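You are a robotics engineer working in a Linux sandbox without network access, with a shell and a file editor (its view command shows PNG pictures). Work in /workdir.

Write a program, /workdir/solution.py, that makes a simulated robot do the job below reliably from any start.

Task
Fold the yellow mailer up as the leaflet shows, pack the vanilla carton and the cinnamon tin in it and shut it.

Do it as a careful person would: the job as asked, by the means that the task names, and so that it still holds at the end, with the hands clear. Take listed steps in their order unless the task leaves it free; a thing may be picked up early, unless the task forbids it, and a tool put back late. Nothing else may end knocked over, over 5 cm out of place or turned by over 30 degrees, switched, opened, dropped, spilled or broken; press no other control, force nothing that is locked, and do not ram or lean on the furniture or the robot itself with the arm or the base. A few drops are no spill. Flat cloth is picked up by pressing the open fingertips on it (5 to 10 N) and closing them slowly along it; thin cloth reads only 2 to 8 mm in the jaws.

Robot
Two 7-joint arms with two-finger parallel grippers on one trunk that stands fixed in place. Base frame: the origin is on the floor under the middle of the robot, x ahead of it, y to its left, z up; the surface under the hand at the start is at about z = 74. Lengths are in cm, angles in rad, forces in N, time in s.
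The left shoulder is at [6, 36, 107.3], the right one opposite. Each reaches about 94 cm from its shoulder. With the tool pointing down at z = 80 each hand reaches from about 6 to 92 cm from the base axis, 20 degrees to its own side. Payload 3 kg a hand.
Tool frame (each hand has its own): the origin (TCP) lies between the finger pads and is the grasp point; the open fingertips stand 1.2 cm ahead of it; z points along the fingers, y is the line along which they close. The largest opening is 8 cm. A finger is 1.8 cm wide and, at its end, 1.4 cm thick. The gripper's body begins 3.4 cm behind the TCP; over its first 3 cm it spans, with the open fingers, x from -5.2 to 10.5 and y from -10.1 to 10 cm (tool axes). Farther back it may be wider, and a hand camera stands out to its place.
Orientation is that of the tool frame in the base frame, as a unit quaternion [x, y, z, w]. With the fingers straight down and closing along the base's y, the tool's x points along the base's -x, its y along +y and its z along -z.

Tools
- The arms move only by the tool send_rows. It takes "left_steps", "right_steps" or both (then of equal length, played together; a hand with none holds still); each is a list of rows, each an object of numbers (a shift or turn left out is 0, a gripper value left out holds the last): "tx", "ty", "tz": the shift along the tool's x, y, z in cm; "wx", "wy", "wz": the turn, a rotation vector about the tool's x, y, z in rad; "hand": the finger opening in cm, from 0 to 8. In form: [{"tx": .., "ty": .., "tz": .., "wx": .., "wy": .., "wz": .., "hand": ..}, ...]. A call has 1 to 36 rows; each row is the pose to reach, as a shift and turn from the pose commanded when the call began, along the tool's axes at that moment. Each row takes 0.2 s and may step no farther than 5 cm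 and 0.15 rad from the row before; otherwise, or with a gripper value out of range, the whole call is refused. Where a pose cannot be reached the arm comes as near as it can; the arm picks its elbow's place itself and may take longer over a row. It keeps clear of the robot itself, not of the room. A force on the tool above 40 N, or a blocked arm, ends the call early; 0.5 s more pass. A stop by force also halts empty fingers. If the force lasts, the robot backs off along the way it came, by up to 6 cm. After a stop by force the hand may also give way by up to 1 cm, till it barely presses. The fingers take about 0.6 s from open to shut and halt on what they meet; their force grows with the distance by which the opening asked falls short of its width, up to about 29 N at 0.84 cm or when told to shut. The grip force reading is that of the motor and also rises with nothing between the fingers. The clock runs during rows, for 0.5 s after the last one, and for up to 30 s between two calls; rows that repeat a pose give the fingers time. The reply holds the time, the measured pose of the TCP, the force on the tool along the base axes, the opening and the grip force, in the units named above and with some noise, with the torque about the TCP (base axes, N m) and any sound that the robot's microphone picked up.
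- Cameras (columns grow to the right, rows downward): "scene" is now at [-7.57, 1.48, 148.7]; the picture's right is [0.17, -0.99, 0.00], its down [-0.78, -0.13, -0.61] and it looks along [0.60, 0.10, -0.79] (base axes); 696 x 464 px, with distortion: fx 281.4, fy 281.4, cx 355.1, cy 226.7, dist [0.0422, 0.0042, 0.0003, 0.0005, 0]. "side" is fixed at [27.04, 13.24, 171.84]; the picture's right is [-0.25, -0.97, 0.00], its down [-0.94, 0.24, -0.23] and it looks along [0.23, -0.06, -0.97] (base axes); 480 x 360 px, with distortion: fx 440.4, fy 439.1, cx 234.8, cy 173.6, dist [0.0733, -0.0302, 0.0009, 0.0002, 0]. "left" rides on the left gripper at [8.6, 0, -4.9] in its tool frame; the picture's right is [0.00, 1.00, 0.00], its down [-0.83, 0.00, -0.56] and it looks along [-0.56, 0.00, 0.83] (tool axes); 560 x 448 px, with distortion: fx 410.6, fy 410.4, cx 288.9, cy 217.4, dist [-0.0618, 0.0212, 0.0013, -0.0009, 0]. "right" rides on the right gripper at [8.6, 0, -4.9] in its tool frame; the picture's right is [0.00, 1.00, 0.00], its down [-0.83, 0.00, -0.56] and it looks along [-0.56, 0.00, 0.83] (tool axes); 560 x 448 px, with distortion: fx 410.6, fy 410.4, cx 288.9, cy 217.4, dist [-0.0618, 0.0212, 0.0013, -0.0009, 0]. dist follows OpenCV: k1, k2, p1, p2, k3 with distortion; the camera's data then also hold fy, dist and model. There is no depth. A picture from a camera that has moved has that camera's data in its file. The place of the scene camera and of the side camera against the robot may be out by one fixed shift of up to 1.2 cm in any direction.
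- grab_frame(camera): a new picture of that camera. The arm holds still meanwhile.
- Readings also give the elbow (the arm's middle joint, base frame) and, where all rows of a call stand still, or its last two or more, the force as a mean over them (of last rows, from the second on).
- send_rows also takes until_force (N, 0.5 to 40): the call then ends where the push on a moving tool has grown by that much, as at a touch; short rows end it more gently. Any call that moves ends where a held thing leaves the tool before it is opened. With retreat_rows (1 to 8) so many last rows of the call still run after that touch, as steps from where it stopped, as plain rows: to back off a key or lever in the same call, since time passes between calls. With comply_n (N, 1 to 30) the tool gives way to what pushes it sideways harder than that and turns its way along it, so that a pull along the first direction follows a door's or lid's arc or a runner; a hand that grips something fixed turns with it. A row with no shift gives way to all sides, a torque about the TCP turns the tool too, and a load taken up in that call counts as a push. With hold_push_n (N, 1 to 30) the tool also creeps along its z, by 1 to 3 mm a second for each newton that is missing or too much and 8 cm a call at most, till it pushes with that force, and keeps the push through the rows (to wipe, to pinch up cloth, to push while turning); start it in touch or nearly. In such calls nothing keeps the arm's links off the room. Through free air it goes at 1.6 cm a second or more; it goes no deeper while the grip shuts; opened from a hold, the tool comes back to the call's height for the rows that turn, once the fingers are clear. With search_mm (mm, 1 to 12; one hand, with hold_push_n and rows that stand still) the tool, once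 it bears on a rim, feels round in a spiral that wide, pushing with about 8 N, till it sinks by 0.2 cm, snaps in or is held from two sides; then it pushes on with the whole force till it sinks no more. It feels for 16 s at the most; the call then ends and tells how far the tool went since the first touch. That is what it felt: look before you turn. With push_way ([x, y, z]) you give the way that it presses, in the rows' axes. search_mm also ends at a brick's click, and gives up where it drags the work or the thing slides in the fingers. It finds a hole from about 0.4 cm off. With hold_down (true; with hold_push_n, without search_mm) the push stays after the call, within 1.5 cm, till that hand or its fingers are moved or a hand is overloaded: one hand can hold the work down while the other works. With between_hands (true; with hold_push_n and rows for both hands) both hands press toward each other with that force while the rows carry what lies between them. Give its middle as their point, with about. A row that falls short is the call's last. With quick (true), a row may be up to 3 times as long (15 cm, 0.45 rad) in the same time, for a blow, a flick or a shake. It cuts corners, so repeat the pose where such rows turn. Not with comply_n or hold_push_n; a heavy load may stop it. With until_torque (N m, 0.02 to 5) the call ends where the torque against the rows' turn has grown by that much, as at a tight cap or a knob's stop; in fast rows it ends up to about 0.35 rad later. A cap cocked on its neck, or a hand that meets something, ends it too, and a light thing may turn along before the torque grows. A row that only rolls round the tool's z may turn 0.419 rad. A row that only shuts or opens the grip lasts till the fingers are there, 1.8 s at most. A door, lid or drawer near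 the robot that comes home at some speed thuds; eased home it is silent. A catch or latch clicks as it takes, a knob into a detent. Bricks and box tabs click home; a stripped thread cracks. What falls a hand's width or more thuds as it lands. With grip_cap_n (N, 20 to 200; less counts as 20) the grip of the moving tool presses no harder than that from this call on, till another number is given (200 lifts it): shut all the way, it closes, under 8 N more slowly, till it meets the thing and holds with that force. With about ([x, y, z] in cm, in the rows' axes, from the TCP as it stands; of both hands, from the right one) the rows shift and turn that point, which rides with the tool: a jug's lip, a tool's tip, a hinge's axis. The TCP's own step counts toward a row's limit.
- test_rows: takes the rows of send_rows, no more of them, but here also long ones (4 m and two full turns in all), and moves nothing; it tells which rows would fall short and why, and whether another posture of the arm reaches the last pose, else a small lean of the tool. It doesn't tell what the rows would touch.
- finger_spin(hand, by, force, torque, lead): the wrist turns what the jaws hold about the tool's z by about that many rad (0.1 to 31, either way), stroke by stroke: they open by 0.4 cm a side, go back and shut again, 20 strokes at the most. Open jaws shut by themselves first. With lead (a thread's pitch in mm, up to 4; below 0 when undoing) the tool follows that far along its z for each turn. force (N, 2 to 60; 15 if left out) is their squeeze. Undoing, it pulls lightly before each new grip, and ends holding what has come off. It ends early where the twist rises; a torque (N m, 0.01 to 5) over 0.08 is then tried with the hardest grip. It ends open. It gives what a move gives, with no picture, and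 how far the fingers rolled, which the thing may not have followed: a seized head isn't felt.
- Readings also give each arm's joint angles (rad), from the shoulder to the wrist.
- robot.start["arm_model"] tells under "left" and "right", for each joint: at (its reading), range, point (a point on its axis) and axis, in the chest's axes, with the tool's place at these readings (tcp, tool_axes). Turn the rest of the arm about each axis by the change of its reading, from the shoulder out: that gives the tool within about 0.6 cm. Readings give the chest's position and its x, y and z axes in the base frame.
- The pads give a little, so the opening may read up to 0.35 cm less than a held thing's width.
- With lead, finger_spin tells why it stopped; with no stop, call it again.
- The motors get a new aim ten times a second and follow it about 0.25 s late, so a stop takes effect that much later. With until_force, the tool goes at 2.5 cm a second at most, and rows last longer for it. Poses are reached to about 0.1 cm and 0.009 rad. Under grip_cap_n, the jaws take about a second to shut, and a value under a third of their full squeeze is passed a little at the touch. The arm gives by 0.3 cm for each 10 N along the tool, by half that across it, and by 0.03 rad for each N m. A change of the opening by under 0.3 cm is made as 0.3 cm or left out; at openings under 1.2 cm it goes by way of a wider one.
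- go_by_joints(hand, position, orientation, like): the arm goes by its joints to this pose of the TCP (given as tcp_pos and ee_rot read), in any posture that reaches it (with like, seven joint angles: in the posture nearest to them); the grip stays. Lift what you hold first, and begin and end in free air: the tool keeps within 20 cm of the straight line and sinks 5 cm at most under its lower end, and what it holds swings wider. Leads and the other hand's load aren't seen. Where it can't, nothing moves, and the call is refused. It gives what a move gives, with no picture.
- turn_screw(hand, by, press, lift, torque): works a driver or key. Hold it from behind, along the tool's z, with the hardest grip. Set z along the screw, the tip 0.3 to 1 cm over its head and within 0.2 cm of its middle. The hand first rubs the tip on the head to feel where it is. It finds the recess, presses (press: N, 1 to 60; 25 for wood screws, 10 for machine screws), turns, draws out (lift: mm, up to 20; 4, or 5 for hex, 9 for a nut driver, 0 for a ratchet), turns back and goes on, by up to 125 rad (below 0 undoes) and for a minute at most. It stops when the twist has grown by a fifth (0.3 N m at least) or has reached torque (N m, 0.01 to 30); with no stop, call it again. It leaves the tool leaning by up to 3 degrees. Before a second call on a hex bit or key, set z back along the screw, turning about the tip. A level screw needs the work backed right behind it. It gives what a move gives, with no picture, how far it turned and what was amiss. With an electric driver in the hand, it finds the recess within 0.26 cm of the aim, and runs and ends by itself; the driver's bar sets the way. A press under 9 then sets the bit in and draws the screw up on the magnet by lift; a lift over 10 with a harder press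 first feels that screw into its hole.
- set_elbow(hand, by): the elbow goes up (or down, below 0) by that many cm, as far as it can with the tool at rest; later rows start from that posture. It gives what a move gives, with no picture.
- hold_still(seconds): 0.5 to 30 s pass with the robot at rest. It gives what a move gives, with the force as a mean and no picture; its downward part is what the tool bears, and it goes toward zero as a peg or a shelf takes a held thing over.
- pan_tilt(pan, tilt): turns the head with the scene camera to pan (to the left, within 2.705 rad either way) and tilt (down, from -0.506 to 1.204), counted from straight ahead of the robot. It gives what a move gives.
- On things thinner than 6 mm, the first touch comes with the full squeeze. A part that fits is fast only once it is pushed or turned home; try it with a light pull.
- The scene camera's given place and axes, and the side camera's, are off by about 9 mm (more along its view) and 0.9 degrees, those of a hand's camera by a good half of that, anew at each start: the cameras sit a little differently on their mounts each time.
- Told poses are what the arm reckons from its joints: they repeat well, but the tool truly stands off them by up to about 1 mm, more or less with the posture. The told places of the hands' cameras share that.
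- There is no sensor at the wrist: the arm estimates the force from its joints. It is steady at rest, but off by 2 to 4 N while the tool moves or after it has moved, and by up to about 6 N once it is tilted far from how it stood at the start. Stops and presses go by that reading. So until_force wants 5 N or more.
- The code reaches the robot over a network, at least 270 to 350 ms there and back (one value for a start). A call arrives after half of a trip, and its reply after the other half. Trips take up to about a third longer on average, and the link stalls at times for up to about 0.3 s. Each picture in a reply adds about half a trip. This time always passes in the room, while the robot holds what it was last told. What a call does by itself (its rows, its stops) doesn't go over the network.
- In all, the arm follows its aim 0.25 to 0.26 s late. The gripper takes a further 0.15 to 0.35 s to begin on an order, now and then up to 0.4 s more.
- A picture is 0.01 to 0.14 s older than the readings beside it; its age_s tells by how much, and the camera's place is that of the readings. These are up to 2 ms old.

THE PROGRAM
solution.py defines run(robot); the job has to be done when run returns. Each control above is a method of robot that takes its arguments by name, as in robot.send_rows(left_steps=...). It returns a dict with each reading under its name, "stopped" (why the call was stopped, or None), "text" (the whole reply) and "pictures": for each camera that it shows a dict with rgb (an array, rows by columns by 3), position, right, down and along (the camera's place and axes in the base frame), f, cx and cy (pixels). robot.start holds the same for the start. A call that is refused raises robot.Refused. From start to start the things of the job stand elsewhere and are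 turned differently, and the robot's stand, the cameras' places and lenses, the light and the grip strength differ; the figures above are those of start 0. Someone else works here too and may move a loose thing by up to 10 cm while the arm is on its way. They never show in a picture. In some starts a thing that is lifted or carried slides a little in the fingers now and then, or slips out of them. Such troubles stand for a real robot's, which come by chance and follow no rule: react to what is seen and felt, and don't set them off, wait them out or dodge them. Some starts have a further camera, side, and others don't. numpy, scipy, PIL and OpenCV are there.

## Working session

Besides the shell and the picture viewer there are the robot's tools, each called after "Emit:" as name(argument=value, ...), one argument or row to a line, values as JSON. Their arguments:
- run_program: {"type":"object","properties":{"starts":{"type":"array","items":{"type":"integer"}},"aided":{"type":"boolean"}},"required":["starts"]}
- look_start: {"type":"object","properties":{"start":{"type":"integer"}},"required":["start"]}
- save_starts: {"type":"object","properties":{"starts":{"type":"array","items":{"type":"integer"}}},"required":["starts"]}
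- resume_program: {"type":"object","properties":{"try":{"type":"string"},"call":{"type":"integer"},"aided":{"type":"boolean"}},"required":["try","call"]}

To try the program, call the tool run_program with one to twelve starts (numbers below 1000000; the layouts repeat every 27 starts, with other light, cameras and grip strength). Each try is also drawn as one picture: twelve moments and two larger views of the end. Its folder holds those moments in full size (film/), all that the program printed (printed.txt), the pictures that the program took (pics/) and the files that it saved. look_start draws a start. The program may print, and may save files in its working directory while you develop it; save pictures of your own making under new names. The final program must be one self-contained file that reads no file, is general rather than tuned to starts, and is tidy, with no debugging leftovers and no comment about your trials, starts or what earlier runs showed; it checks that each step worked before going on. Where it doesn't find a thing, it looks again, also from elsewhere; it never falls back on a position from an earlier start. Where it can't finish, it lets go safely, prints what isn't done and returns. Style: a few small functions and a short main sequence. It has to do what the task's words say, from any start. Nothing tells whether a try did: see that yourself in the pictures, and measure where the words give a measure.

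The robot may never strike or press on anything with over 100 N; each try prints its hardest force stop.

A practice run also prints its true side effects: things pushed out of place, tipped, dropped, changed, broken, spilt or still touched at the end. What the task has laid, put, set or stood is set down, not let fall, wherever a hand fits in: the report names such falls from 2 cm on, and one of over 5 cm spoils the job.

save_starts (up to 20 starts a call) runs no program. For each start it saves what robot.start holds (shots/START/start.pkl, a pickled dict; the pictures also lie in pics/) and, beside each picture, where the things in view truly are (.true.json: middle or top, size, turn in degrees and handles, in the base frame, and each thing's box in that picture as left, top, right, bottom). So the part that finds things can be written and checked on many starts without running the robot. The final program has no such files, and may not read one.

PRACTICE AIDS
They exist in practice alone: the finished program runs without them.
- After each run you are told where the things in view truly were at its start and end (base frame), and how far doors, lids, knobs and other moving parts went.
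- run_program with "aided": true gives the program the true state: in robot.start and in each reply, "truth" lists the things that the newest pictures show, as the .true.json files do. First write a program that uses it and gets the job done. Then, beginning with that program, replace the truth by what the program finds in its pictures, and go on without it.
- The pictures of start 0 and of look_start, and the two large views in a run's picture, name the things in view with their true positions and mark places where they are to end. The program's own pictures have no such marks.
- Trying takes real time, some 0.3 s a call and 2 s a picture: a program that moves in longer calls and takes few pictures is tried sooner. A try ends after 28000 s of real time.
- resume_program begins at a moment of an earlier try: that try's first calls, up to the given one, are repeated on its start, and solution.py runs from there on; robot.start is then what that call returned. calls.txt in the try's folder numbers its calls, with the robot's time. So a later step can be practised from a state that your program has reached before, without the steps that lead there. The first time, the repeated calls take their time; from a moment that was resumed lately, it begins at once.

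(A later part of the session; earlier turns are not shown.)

```bash
cd /workdir; cat solution.py | head -c 29000
```

```text
"""Folds the yellow mailer, packs the vanilla carton and the cinnamon tin, and shuts it.

Lengths are in cm and angles in degrees. The mailer's frame has its origin on the table under the middle of the
mailer's floor, with x along the front wall and y toward the lid. "Blank" is the mailer while it lies flat.
A `side` (LEFT or RIGHT) names a hand as well as the sign of x in that frame.
"""
import re
from collections import namedtuple
from contextlib import suppress
from itertools import product, takewhile

import cv2
import numpy as np
from scipy.ndimage import minimum_filter1d
from scipy.optimize import differential_evolution, least_squares
from scipy.spatial.transform import Rotation as Rot

# ---------------------------------------------------------------- Geometry and arm moves

LEFT, RIGHT = -1, 1
NAME = {LEFT: "left", RIGHT: "right"}
TIP, FINGER = 1.2, 1.4  # the fingertips' lead over the TCP, and their thickness
REST_POSTURE = [-1.42, 0.7, 1.48, 2.15, -0.8, 1.08, 0.47]  # joint angles in rad, with the elbow out
EDGE_POSTURE = [-0.9, 1.05, 1.85, 2.4, -1.05, 1.28, 0.05]  # for work at the table's front edge


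def sin(degrees):
    return np.sin(np.radians(degrees))


def cos(degrees):
    return np.cos(np.radians(degrees))


def unit(v):
    return np.asarray(v, float) / np.linalg.norm(v)


def turn(axis, degrees):
    return Rot.from_rotvec(unit(axis) * np.radians(degrees)).as_matrix()


def sweep(a, b, step=5.0):
    """Evenly spaced values (or tuples of them) after a, up to and including b."""
    return np.linspace(a, b, int(np.ceil(np.abs(np.subtract(b, a)).max() / step)) + 1)[1:]


def wrap(degrees):
    return (degrees + 180) % 360 - 180


class GiveUp(Exception):
    """The job cannot go on."""


def require(condition, what):
    if not condition:
        raise GiveUp(what)


class Frame:
    """A place and a set of axes in the base frame."""

    def __init__(self, origin, axes):
        self.origin, self.axes = np.asarray(origin, float), axes

    @classmethod
    def flat(cls, x, y, z, yaw):
        return cls((x, y, z), turn((0, 0, 1), yaw))

    @property
    def yaw(self):
        return np.degrees(np.arctan2(self.axes[1, 0], self.axes[0, 0]))

    def out(self, points):
        return np.asarray(points, float) @ self.axes.T + self.origin

    def into(self, points):
        return (np.asarray(points, float) - self.origin) @ self.axes

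    def near(self, other, distance, degrees):
        return np.linalg.norm(self.origin - other.origin) < distance and abs(wrap(self.yaw - other.yaw)) < degrees

    def shifted(self, shift):
        return Frame(self.out(shift), self.axes)

    def turned(self, point, axis, degrees):
        spin = turn(axis, degrees)
        return Frame(self.out(point - spin @ point), self.axes @ spin)

    def pose(self, side, tip, along=(0, 0, -1), camera=(1, 0, 0), grip=None):
        """Tool pose from the fingertips' place, the fingers' way and the camera's side, mirrored for LEFT."""
        mirror = np.array([side, 1, 1])
        z = unit(mirror * along)
        x = unit(mirror * camera - z * (z @ (mirror * camera)))
        return self.out(mirror * tip - TIP * z), self.axes @ np.stack([x, np.cross(z, x), z], 1), grip


def rest_pose(side, camera=(0, -1, 0)):
    return Frame.flat(0, 0, 0, -90).pose(side, (40, 60, 96), camera=camera)


class Arms:
    """Moves the hands through lists of poses and keeps track of what they were last told."""

    def __init__(self, robot):
        self.robot, self.reply, self.clicks = robot, robot.start, 0
        self.level = {side: np.zeros(3) for side in NAME}  # each arm's own error, learnt by touch
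        self.aim = {side: self.pose(side) for side in NAME}

    def read(self, side, what):
        return np.array(self.reply[f"{NAME[side]}_{what}"], float)

    def pose(self, side):
        return self.read(side, "tcp_pos") - self.level[side], Rot.from_quat(self.read(side, "ee_rot")).as_matrix()

    def _dense(self, ways, step):
        """Short rows through the poses, with both hands keeping in step."""
        rows = {side: [(*self.aim[side], None)] for side in ways}
        for k in range(max(map(len, ways.values()))):
            legs, length = {}, 1
            for side, poses in ways.items():
                (p0, r0, _), (p, r, grip) = rows[side][-1], poses[min(k, len(poses) - 1)]
                spin = Rot.from_matrix(r0.T @ r).as_rotvec()
                legs[side] = p0, r0, p - p0, spin, grip
                length = max(length, np.linalg.norm(p - p0) / step, np.linalg.norm(spin) / 0.14)
            for side, (p0, r0, shift, spin, grip) in legs.items():
                rows[side] += [(p0 + shift * t, r0 @ Rot.from_rotvec(spin * t).as_matrix(), grip)
                               for t in sweep(0, 1, 1 / (length - 1e-6))]
        return {side: way[1:] for side, way in rows.items()}

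    def _row(self, side, p, r, grip):
        p0, r0 = self.aim[side]
        values = [*(r0.T @ (p - p0)), *Rot.from_matrix(r0.T @ r).as_rotvec()]
        row = dict(zip(("tx", "ty", "tz", "wx", "wy", "wz"), map(float, values)))
        return row if grip is None else dict(row, hand=float(grip))

    def _send(self, ways, options):
        steps = {NAME[side] + "_steps": [self._row(side, *row) for row in rows] for side, rows in ways.items()}
        self.reply = self.robot.send_rows(**steps, **options)
        self.clicks += self.reply["text"].count("click")
        if self.reply["stopped"] or "out of reach" in self.reply["text"]:
            self.aim = {side: self.pose(side) for side in NAME}
        else:
            self.aim.update({side: rows[-1][:2] for side, rows in ways.items()})
        return re.search(r"stopped in row (\d+)(.*)", self.reply["text"])

    def move(self, ways, step=3.0, patience=4, holder=None, **options):
        """Plays the poses of one or both hands, going on gently after a stop.

        Tells if they were ended early: by until_force, or because the holder has lost its pinch."""
        ways = self._dense(ways, step)
        for first in range(0, max(map(len, ways.values())), 36):
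            idle = {side: [(*self.aim[side], None)] for side in NAME if side not in ways}
            stop = self._send({side: rows[first:first + 36] for side, rows in ways.items()}, options)
            if stop and ("as was asked" in stop[2] or holder and not self.pinches(holder)):
                return True
            if stop:
                harmless = "left the tool" in stop[2]
                patience -= 1 if harmless or "robot's body" in stop[2] else 3
                require(patience >= 0, "a hand is blocked")
                rest = {side: rows[first + max(int(stop[1]) - 2, 0):] for side, rows in ways.items()}
                return self.move(rest | idle, 4.9 if harmless else 1.0, patience, holder, **options)
        return False

    def shift(self, side, by, step=3.0, **options):
        p, r = self.aim[side]
        return self.move({side: [(p + by, r, None)]}, step, **options)

    def grip(self, side, opening, **options):
        self.move({side: [(*self.aim[side], opening)] * 3}, **options)
        return float(self.read(side, "gripper_width"))

    def resting(self, side):
        return np.linalg.norm(self.aim[side][0] - rest_pose(side)[0]) < 1

    def pinches(self, side):
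        """Whether the jaws are shut on one layer of card."""
        return 0.15 < self.read(side, "gripper_width") < 0.42

    def touch(self, side, height):
        """Presses the fingertips lightly on a surface of known height below them, to learn the arm's error in z."""
        p, r = self.aim[side]
        self.move({side: [(np.r_[p[:2], height + TIP + 0.3], r, 0)]}, step=4)
        self.shift(side, (0, 0, -0.52), step=0.06)
        error = self.pose(side)[0][2] - TIP - height
        if -0.16 < error < 0.4:
            self.level[side] += (0, 0, error)
            self.aim[side] = self.aim[side][0] - (0, 0, error), r
        self.move({side: [(p, r, None)]}, step=4)

    def swing(self, side, pose, posture):
        """Goes through free air to a pose, with the arm as near to this posture as it can be."""
        for _ in range(5):
            try:
                self.reply = self.robot.go_by_joints(
                    hand=NAME[side], position=(pose[0] + self.level[side]).tolist(),
                    orientation=Rot.from_matrix(pose[1]).as_quat().tolist(), like=posture)
                self.aim[side] = pose[:2]
                return
            except self.robot.Refused:
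                self.shift(side, (0, 0, 3))
        raise GiveUp(f"the {NAME[side]} arm finds no way to its posture")

    def rest(self, *sides):
        self.move({side: [rest_pose(side)] for side in sides}, step=4.5)
        for side in sides:
            self.swing(side, rest_pose(side), REST_POSTURE)


# ---------------------------------------------------------------- Seeing

TABLE_Z, CLEAR_WIDTH = 74.0, 81.0  # the table's height, and the width of its clear part from its left end on
HALF_DEPTH, HALF_WIDTH, HEIGHT, LID_LENGTH = 5.4, 8.83, 5.9, 10.46  # the panels, from crease to crease
EAR_X, WING_X, MID = 8.49, 7.69, 0.14  # the creases of the ears and of the lid's wings; half the card's thickness
CARD, ITEM_HEIGHT = 0.3, 1.7
Item = namedtuple("Item", "name size red side")  # footprint, range of redness, and the hand that packs it
Lie = namedtuple("Lie", "box angle floor")  # of the half-folded mailer, with its front wall's and floor's slopes
CARTON = Item("vanilla carton", (3.0, 8.5), (0.04, 0.22), LEFT)
TIN = Item("cinnamon tin", (4.2, 6.2), (0.16, 1.0), RIGHT)
HALF_OUTLINE = np.array([
    (1.1, -11.27), (8.4, -11.25), (8.7, -11.05), (10.9, -10.93), (13.47, -9.5), (13.47, -5.58), (14.6, -5.53),
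    (15, -5.12), (21.15, -4.85), (21.15, 4.85), (15, 5.12), (14.6, 5.53), (13.47, 5.58), (13.47, 9.5), (10.9, 10.93),
    (8.7, 11.05), (8.2, 11.5), (9.7, 12.25), (11.1, 13.5), (12.72, 15.9), (12.72, 19.3), (7.85, 21), (7.7, 21.7),
    (7.27, 21.8), (7.27, 25.1), (6.7, 26.25), (5.4, 26.98)])
OUTLINE = np.vstack([HALF_OUTLINE, HALF_OUTLINE[::-1] * (-1, 1)])  # of the blank


class View:
    """A picture, with its camera's pose corrected by `error` (a shift and a turn in the camera's axes)."""

    def __init__(self, picture, error):
        self.picture, self.error = picture, error
        self.rgb = picture["rgb"].astype(np.float32)
        self.axes = np.stack([picture["right"], picture["down"], picture["along"]], 1)

    def project(self, points):
        c = self.picture
        seen = (np.asarray(points) - c["position"]) @ self.axes @ Rot.from_rotvec(self.error[3:]).as_matrix()
        seen = seen - self.error[:3]
        x, y = np.moveaxis(seen[..., :2] / np.maximum(seen[..., 2:], 1), -1, 0)
        k1, k2, p1, p2, k3 = c.get("dist", np.zeros(5))
        r = np.minimum(x * x + y * y, 3)
        bulge = 1 + r * (k1 + r * (k2 + r * k3))
        return np.stack([c["cx"] + c["f"] * (x * bulge + 2 * p1 * x * y + p2 * (r + 2 * x * x)),
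                         c["cy"] + c.get("fy", c["f"]) * (y * bulge + 2 * p2 * x * y + p1 * (r + 2 * y * y))], -1)

    def sample(self, points):
        """Colours at a 2-d array of points; NaN outside the picture."""
        return cv2.remap(self.rgb, self.project(points).astype(np.float32), None, cv2.INTER_LINEAR,
                         borderValue=(np.nan,) * 3)

    def plan(self, frame, xs, ys):
        """The picture as a map of this frame's xy plane, indexed [x, y]."""
        return self.sample(frame.out(np.stack(np.meshgrid(xs, ys, [0.0], indexing="ij"), -1)[:, :, 0]))


def yellowness(rgb):
    r, g, b = np.moveaxis(rgb, -1, 0)
    return (2 * g - 0.7 * r - 1.3 * b) / (r + g + b + 60)


def redness(rgb):
    r, g, b = np.moveaxis(rgb, -1, 0)
    return (r - g) / (r + g + b + 60)


def darkness(rgb):
    return -0.25 * np.log(rgb[..., 1] + 20)


def glow(rgb):
    return yellowness(rgb) - darkness(rgb)


def tint(rgb):
    """Higher on yellow card than on wood, in the light as well as in a shadow."""
    return 0.25 * np.log((rgb[..., 1] + 12) / (rgb[..., 2] + 12))


def shade(rgb):
    """High on yellow card that is turned from the light, and lower on wood, also in a shadow."""
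    return tint(rgb) + 0.5 * darkness(rgb)


def rectangle(width, length):
    return np.array([(1, -1), (1, 1), (-1, 1), (-1, -1)]) * (width / 2, length / 2)


def spun(outline, yaw):
    return outline @ turn((0, 0, 1), yaw)[:2, :2].T


def match(view, feature, outlines, middle, span, step):
    """Best fit of the outlines, keyed by yaw, within `span` of `middle`: its score (up to 1) and its frame."""
    size = int(max(np.abs(outline).max() for outline in outlines.values()) / step) + 5
    grid = step * np.arange(-size - span // step, size + span // step + 1)
    plan = feature(view.plan(Frame.flat(*middle, 0), grid, grid))
    slopes = np.nan_to_num(np.dstack(np.gradient(cv2.GaussianBlur(plan, None, 1.2))))
    slopes /= np.linalg.norm(slopes, axis=2, keepdims=True) + 0.01
    fits = []
    for yaw, outline in outlines.items():
        shape = np.zeros((2 * size + 1,) * 2, np.float32)
        cv2.fillPoly(shape, [np.int32((outline[:, ::-1] / step + size) * 16)], 1, shift=4)
        border = np.dstack(np.gradient(cv2.GaussianBlur(shape, None, 1.2)))
        score = cv2.matchTemplate(slopes, border, cv2.TM_CCORR) / np.linalg.norm(border, axis=2).sum()
        i, j = np.unravel_index(score.argmax(), score.shape)
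        fits.append((score[i, j], middle[0] + grid[i + size], middle[1] + grid[j + size], TABLE_Z, yaw))
    return max(fits)[0], Frame.flat(*max(fits)[1:])


def match_blank(view, near=None):
    """The blank's rough frame, sought on the whole table or else close to an earlier fit."""
    yaws = np.arange(0, 360, 3) if near is None else near.yaw + np.arange(-6, 7, 1.5)
    middle, span = ((55, 0), 40) if near is None else (near.origin[:2], 6)
    return match(view, yellowness, {yaw: spun(OUTLINE, yaw) for yaw in yaws}, (*middle, TABLE_Z + CARD), span, 0.5)[1]


def match_item(view, item, near):
    """Fits the item's silhouette in a close view: how well shape and colour fit, whether it bears print, its frame."""
    def contrast(rgb):
        rgb = cv2.GaussianBlur(rgb, None, 1)
        return darkness(rgb) - 3 * yellowness(rgb)
    camera = view.picture["position"]
    tops = {yaw: spun(rectangle(*item.size), yaw) for yaw in range(0, 180, 2)}
    for span in (12, 2):
        foot = (camera - near)[:2] * ITEM_HEIGHT / (camera[2] - TABLE_Z)
        outlines = {yaw: cv2.convexHull(np.float32([*top, *(top + foot)]))[:, 0] for yaw, top in tops.items()}
        score, frame = match(view, contrast, outlines, (*near[:2], TABLE_Z + ITEM_HEIGHT), span, 0.05 + span / 80)
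        near = frame.origin
    top = view.plan(frame.shifted((0, 0, ITEM_HEIGHT)), *(np.arange(-0.4 * s, 0.4 * s, 0.06) for s in item.size))
    red, dark = np.percentile(redness(np.nan_to_num(top)), 75), darkness(np.nan_to_num(top))
    lettering = np.median((cv2.GaussianBlur(dark, None, 1) - cv2.GaussianBlur(dark, None, 4)).std(0))
    return score * ((red > 0.26) == (item is TIN)), lettering > 0.012, frame


def search_item(view, item, low, high):
    """Dark patches of the item's size and colour that have a lighter ground on all sides, the best first."""
    step, found = 0.25, []
    middle, span = (low + high) / 2, np.linalg.norm(high - low) / 2 + 8
    grid = np.arange(-span, span, step)
    wide, long = (int(length / step) | 1 for length in item.size)
    for yaw in range(0, 180, 10):
        frame = Frame.flat(*middle, TABLE_Z + ITEM_HEIGHT / 2, yaw)
        plan = np.nan_to_num(view.plan(frame, grid, grid))
        dark = cv2.morphologyEx(darkness(plan), cv2.MORPH_CLOSE, np.ones((5, 5)))
        sides = [np.roll(cv2.blur(dark, box), way * (length // 2 + 7), axis)
                 for axis, box, length in ((0, (long, 4), wide), (1, (4, wide), long)) for way in (-1, 1)]
        score = cv2.blur(dark, (long, wide)) - 0.7 * np.max(sides, 0) - 0.3 * np.mean(sides, 0)
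        red = redness(cv2.blur(plan, (long - 4, wide - 4)))
        grain = cv2.blur(np.abs(darkness(plan) - dark), (long - 4, wide - 4))
        score += np.minimum(grain, score.clip(0))
        score *= (red > item.red[0]) & (red < item.red[1])
        for i, j in np.argwhere((score == cv2.dilate(score, np.ones((15, 15)))) & (score > 0.02)):
            x, y, _ = frame.out((grid[i], grid[j], 0))
            if low[0] < x < high[0] and low[1] < y < high[1]:
                found.append((score[i, j], x, y, TABLE_Z))
    places = []
    for _, *place in sorted(found, reverse=True):
        if all(np.linalg.norm(other - place) > 5 for other in places):
            places.append(np.array(place))
    return places


def border(feature, corners, z, closed=False):
    """A model edge: points along a line at height z, normals to its right, and the feature that falls that way."""
    corners = np.array([*corners, *corners[:closed]], float)
    points, normals = [], []
    for a, b in zip(corners, corners[1:]):
        for t in np.arange(0.5, np.linalg.norm(b - a) - 0.3, 0.7):
            points.append([*(a + t * unit(b - a)), z])
            normals.append([unit(b - a)[1], -unit(b - a)[0], 0])
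    return np.array(points), np.array(normals), feature


BLANK_RIM = border(yellowness, OUTLINE, CARD, closed=True)
BOX_EDGES = (border(shade, [(-8.5, -5.35), (8.5, -5.35)], 0), border(shade, [(8, -5.35), (-8, -5.35)], 6.04),
             border(yellowness, [(8.97, -5), (8.97, 5)], 6.1), border(yellowness, [(-8.97, 5), (-8.97, -5)], 6.1))
LID_HINGE = border(glow, [(7.5, 5.54), (-7.5, 5.54)], 6.1)


def find_edges(view, frame, model, reach):
    """Looks along the model's normals for the steepest fall of its feature.

    Returns the model points that have one, and for each a line in the picture (normal and offset)."""
    points, normals = frame.out(model[0]), model[1] @ frame.axes.T
    start = view.project(points)
    pixel = 0.1 / np.linalg.norm(view.project(points + 0.1 * normals) - start, axis=1).clip(0.05)
    count = int(reach / np.median(pixel) * 2) + 5
    offsets = np.arange(-count, count + 1) * pixel[:, None] / 2
    profile = model[2](view.sample(points[:, None] + offsets[..., None] * normals[:, None]))
    weights = np.array([1, 2, 3, 2, 0, -2, -3, -2, -1]) / 8
    fall = np.nan_to_num(sum(profile[:, k:k - 8 or None] * weight for k, weight in enumerate(weights)))
    best = fall[:, 1:-1].argmax(1) + 1
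    before, peak, after = (fall[np.arange(len(fall)), best + k] for k in (-1, 0, 1))
    offset = (best + 4 - count + (after - before) / (2 * (2 * peak - before - after) + 1e-9)) * pixel / 2
    found = points + offset.clip(-2 * reach, 2 * reach)[:, None] * normals
    good = (peak > 0.025) & (peak >= before) & (peak >= after)
    way = view.project(found + 0.1 * np.cross(frame.axes[:, 2], normals)) - view.project(found)
    across = way[:, ::-1] * (1, -1) / np.linalg.norm(way, axis=1, keepdims=True).clip(1e-9)
    return model[0][good], across[good], (across * view.project(found)).sum(1)[good]


def misfit(view, frame, edges):
    points, across, offset = edges
    return (view.project(frame.out(points)) * across).sum(1) - offset


def calibrate(views, errors, near):
    """Fits the cameras' mounting errors to several views of the flat blank, and tells the share of edges that fit."""
    frames = [match_blank(view, near) for view in views]
    spread = np.repeat([0.6, 0.012], 3)
    values = np.r_[frames[-1].origin[:2], frames[-1].yaw, np.zeros(6 * len(errors))]

    def residuals(v):
        for error, new in zip(errors, v[3:].reshape(-1, 6)):
            error[:] = new * spread
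        frame = Frame.flat(v[0], v[1], TABLE_Z, v[2])
        return np.concatenate([misfit(view, frame, e) for view, e in zip(views, edges)] + [v[3:] * 0.5])
    for reach, slack in ((1.2, 5.0), (0.7, 1.0), (0.4, 0.5)):
        edges = [find_edges(view, frame, BLANK_RIM, reach) for view, frame in zip(views, frames)]
        values = least_squares(residuals, values, loss="soft_l1" if slack > 1 else "cauchy", f_scale=slack).x
        frames = [Frame.flat(values[0], values[1], TABLE_Z, values[2])] * len(views)
    return np.mean(np.abs(residuals(values)) < 1)


def refine(view, frame, *models):
    """Slides and turns a frame on the table until the models' edges lie on the picture's; also gives their share."""
    for reach in (1.2, 0.6, 0.4):
        edges = [np.concatenate(part) for part in zip(*(find_edges(view, frame, model, reach) for model in models))]
        if len(edges[0]) < 8:
            return frame, 0.0
        fit = least_squares(lambda v: misfit(view, Frame.flat(*v[:2], TABLE_Z, v[2]), edges),
                            [*frame.origin[:2], frame.yaw], loss="soft_l1" if reach > 1 else "cauchy")
        frame = Frame.flat(*fit.x[:2], TABLE_Z, fit.x[2])
    return frame, np.sum(np.abs(fit.fun) < 1) / sum(len(model[0]) for model in models)


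def match_box(view, near):
    """The folded box, sought within 12 cm and 45 degrees of where it was left; also gives the share of edges seen."""
    places = near.origin + [(x, y, 0) for x, y in product(np.arange(-12, 12.1, 0.5), repeat=2)]
    fits = []
    for yaw in near.yaw + np.arange(-45, 46, 5):
        axes, score = turn((0, 0, 1), yaw), 0
        for points, normals, feature in BOX_EDGES:
            inside, outside = (feature(view.sample(places[:, None] + (points + way * normals)[::2] @ axes.T))
                               for way in (-0.5, 0.5))
            score += np.nan_to_num(inside - outside).clip(-0.06, 0.06).mean(1)
        fits.append((score.max(), *places[score.argmax()], yaw))
    return refine(view, Frame.flat(*max(fits)[1:]), *BOX_EDGES)


FLAP = np.vstack([(HALF_WIDTH, 5.5), (HALF_WIDTH, -5.5), HALF_OUTLINE[6:12]])
PANELS = (np.vstack([FLAP[:2], FLAP[2:] * (-1, 1)]), FLAP,  # the floor with its left flap, and the right flap
          np.vstack([(EAR_X, -HALF_DEPTH), (EAR_X, -11.25), HALF_OUTLINE[1:6] * (-1, 1)]),  # front wall and left ear
          np.vstack([(EAR_X, HALF_DEPTH), HALF_OUTLINE[15:], HALF_OUTLINE[:11:-1] * (-1, 1)]))  # back wall and lid


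def match_lie(views, near):
    """Fits the silhouette of the mailer with bent long walls, lying on its floor or its lid; also gives its area."""
    grid, hinge = np.arange(-30, 30.0), np.array([0, HALF_DEPTH, MID])
    gains = [(tint(view.rgb) - np.nanmedian(tint(view.plan(near, grid, grid))) - 0.06).clip(-0.05, 0.05) * 20
             * (np.linalg.norm(view.picture["position"] - near.origin) / view.picture["f"]) ** 2 for view in views]

    def lie(x, y, yaw, front, back, flap, on_lid):
        floor = back * round(on_lid)
        return Lie(near.shifted((x, y, 0)).turned(hinge, (0, 0, 1), yaw), floor + front, floor), back, flap

    def cost(values):
        (box, angle, floor), back, flap = lie(*values)
        base, area = box.turned(hinge, (-1, 0, 0), floor), 0
        frames = (base, base.turned(np.array([HALF_WIDTH, 0, MID]), (0, -1, 0), flap),
                  base.turned(hinge * (1, -1, 1), (-1, 0, 0), angle - floor), base.turned(hinge, (1, 0, 0), back))
        for view, gain in zip(views, gains):
            mask = np.zeros(gain.shape, np.uint8)
            for frame, panel in zip(frames, PANELS):
                corners = view.project(frame.out(np.insert(panel, 2, MID, 1)))
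                cv2.fillPoly(mask, [np.int32(corners * 16)], 1, shift=4)
            area += cv2.mean(gain, mask)[0] * cv2.countNonZero(mask) / len(views)
        return -area
    bounds = (-14, 14), (-18, 18), (-35, 35), (-5, 60), (0, 85), (0, 25), (0, 1)
    fit = differential_evolution(cost, bounds, seed=0, tol=0.001, polish=False)
    return lie(*fit.x)[0], -fit.fun


def looks_shut(view, near):
    """Only a shut lid lies bright from the front wall's top to its hinge."""
    box = refine(view, near, *BOX_EDGES, LID_HINGE)[0]
    shares = [np.sum(np.abs(misfit(view, box, find_edges(view, box, model, 0.5))) < 1.5) / len(model[0])
              for model in (BOX_EDGES[1], LID_HINGE)]
    light = view.plan(box.shifted((0, 0, 6.1)), np.arange(-6, 6.1, 0.25), np.arange(-4, 4.1, 0.25))[..., 1]
    return box.near(near, 1.5, 5) and min(shares) > 0.4 and np.percentile(light, 10) > 0.3 * np.median(light)


def seen_inside(view, box, item):
    """Whether something that is not yellow covers part of the item's half of the box's floor."""
    xs = np.arange(-6.5, 6.6, 0.25)
    floor = yellowness(view.plan(box.shifted((0, 0, 2)), item.side * xs, np.arange(-1.2, 1.3, 0.25)))
    return np.mean(floor[xs >= 0] < 0.55 * np.percentile(floor, 90)) > 0.15


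class Table:
    """The clear part of the table: its front edge, its two sides, and how far back it reaches at each y."""

    def __init__(self, view):
        xs, self.ys = np.arange(18, 105, 0.25), np.arange(-70, 75, 0.25)
        plan = np.nan_to_num(view.plan(Frame.flat(0, 0, TABLE_Z, 0), xs, self.ys))
        ahead = np.abs(self.ys + 5) < 25
        light = np.median(np.log(plan[xs < 60][:, ahead].sum(2) + 60), 1)
        self.front = xs[np.argmax(light[4:] - light[:-4]) + 2]
        warmth = (plan[..., 0] - plan[..., 2]) / (plan.sum(2) + 60)
        warmth /= np.median(warmth[(xs > self.front + 20) & (xs < self.front + 38)][:, ahead])
        across = np.percentile(warmth[(xs > self.front + 2) & (xs < self.front + 35)], 85, 0)
        self.left = self.ys[np.argmax((across < 0.3) & (self.ys > 0))]
        self.right = self.left - CLEAR_WIDTH
        pale = (warmth < 0.6) & (xs > self.front + 35)[:, None] & (self.ys > self.right) & (self.ys < self.left - 2)
        taken = np.uint8(np.ones_like(pale) * (xs > self.front + 52)[:, None])
        for patch in cv2.findContours(np.uint8(pale), cv2.RETR_EXTERNAL, cv2.CHAIN_APPROX_SIMPLE)[0]:
            if cv2.contourArea(cv2.convexHull(patch)) > 1500:
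                cv2.fillPoly(taken, [cv2.convexHull(patch)], 1)
        self.backs = minimum_filter1d(xs[np.argmax(taken, 0)] - 1, 17)

    def back(self, y):
        return np.interp(np.minimum(y, self.left - 5), self.ys, self.backs)


class Eyes:
    """Takes pictures, and keeps each camera's mounting error and where the items were last seen."""

    def __init__(self, robot):
        self.robot, self.seen = robot, {}
        self.errors = {camera: np.zeros(6) for camera in ("scene", "left", "right")}

    def look(self, camera="scene"):
        camera = NAME.get(camera, camera)
        return View(self.robot.grab_frame(camera=camera)["pictures"][camera], self.errors[camera])


# ---------------------------------------------------------------- Folding

HOLD_X, HOLD_R = 6.0, 3.3  # the usual pinch on the front wall: along it, and from its crease
SLANT = 60  # the least angle of the front wall at which open jaws fit round it
ON_LID = 100, 57  # the slopes of front wall and floor when the rolled mailer rests on its lid


def wall_pose(box, side, angle=90.0, floor=0.0, r=HOLD_R, grip=None, x=HOLD_X, lean=0):
    """Pinch of the front wall, standing at `angle` to the table while the floor is raised about its back crease."""
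    out = np.array([0, -cos(angle), sin(angle)])
    crease = np.array([x, HALF_DEPTH - 2 * HALF_DEPTH * cos(floor), MID + 2 * HALF_DEPTH * sin(floor)])
    return box.pose(side, crease + r * out, -cos(lean) * out - (sin(lean), 0, 0), (1, 0, 0), grip)


def flank_pose(box, side, tip, pitch, opening):
    """The fingers point at the box from its side, pitched down by this much, and close along its y."""
    return box.pose(side, tip, (-cos(pitch), 0, -sin(pitch)), (0, 0, 1), opening)


def side_pose(box, side, y=-8.0, z=14.0, grip=6):
    """Beside the box and clear of all its flaps."""
    return flank_pose(box, side, (24, y, z), 25, grip)


def pin_pose(box, y, z):
    return box.pose(RIGHT, (10.2, y, z), camera=(0, 1, 0), grip=8)


def pin(arms, box, y, depth):
    """The right hand's open fingertips hold the blank down, the harder the deeper they are sent."""
    arms.move({RIGHT: [pin_pose(box, y, 9), pin_pose(box, y, 0.7)]})
    arms.move({RIGHT: [pin_pose(box, y, CARD - depth)]}, step=0.12)


def take_front_wall(arms, eyes, box):
    """The lower finger lifts the front wall, which overhangs the table, until the jaws can shut on it."""
    along, across = np.array([0, cos(SLANT), -sin(SLANT)]), np.array([0, sin(SLANT), cos(SLANT)])

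    def lifting(angle, depth, gap, opening):
        rim = np.array([HOLD_X, -HALF_DEPTH - HEIGHT * cos(angle), MID + HEIGHT * sin(angle)])
        return box.pose(LEFT, rim + depth * along + (opening / 2 - gap) * across, along, (1, 0, 0), opening)
    p, r, _ = ready = lifting(0, -2.5, 0.7, 8)
    way_in = [wall_pose(box.shifted((8, 0, 16)), LEFT), (p + box.axes @ (8, 0, 0), r, 8), ready]
    arms.swing(LEFT, way_in[0], EDGE_POSTURE)
    arms.move({LEFT: way_in[1:]})
    arms.move({RIGHT: [rest_pose(RIGHT, (1, 0, 0)), pin_pose(box, -2, 16)]})
    pin(arms, box, -2, 0.75)
    if still_there(eyes, box):
        arms.move({LEFT: [lifting(0, 0, 0.7, 8), lifting(0, 2.8, 0.5, 8)]}, step=1.5
```

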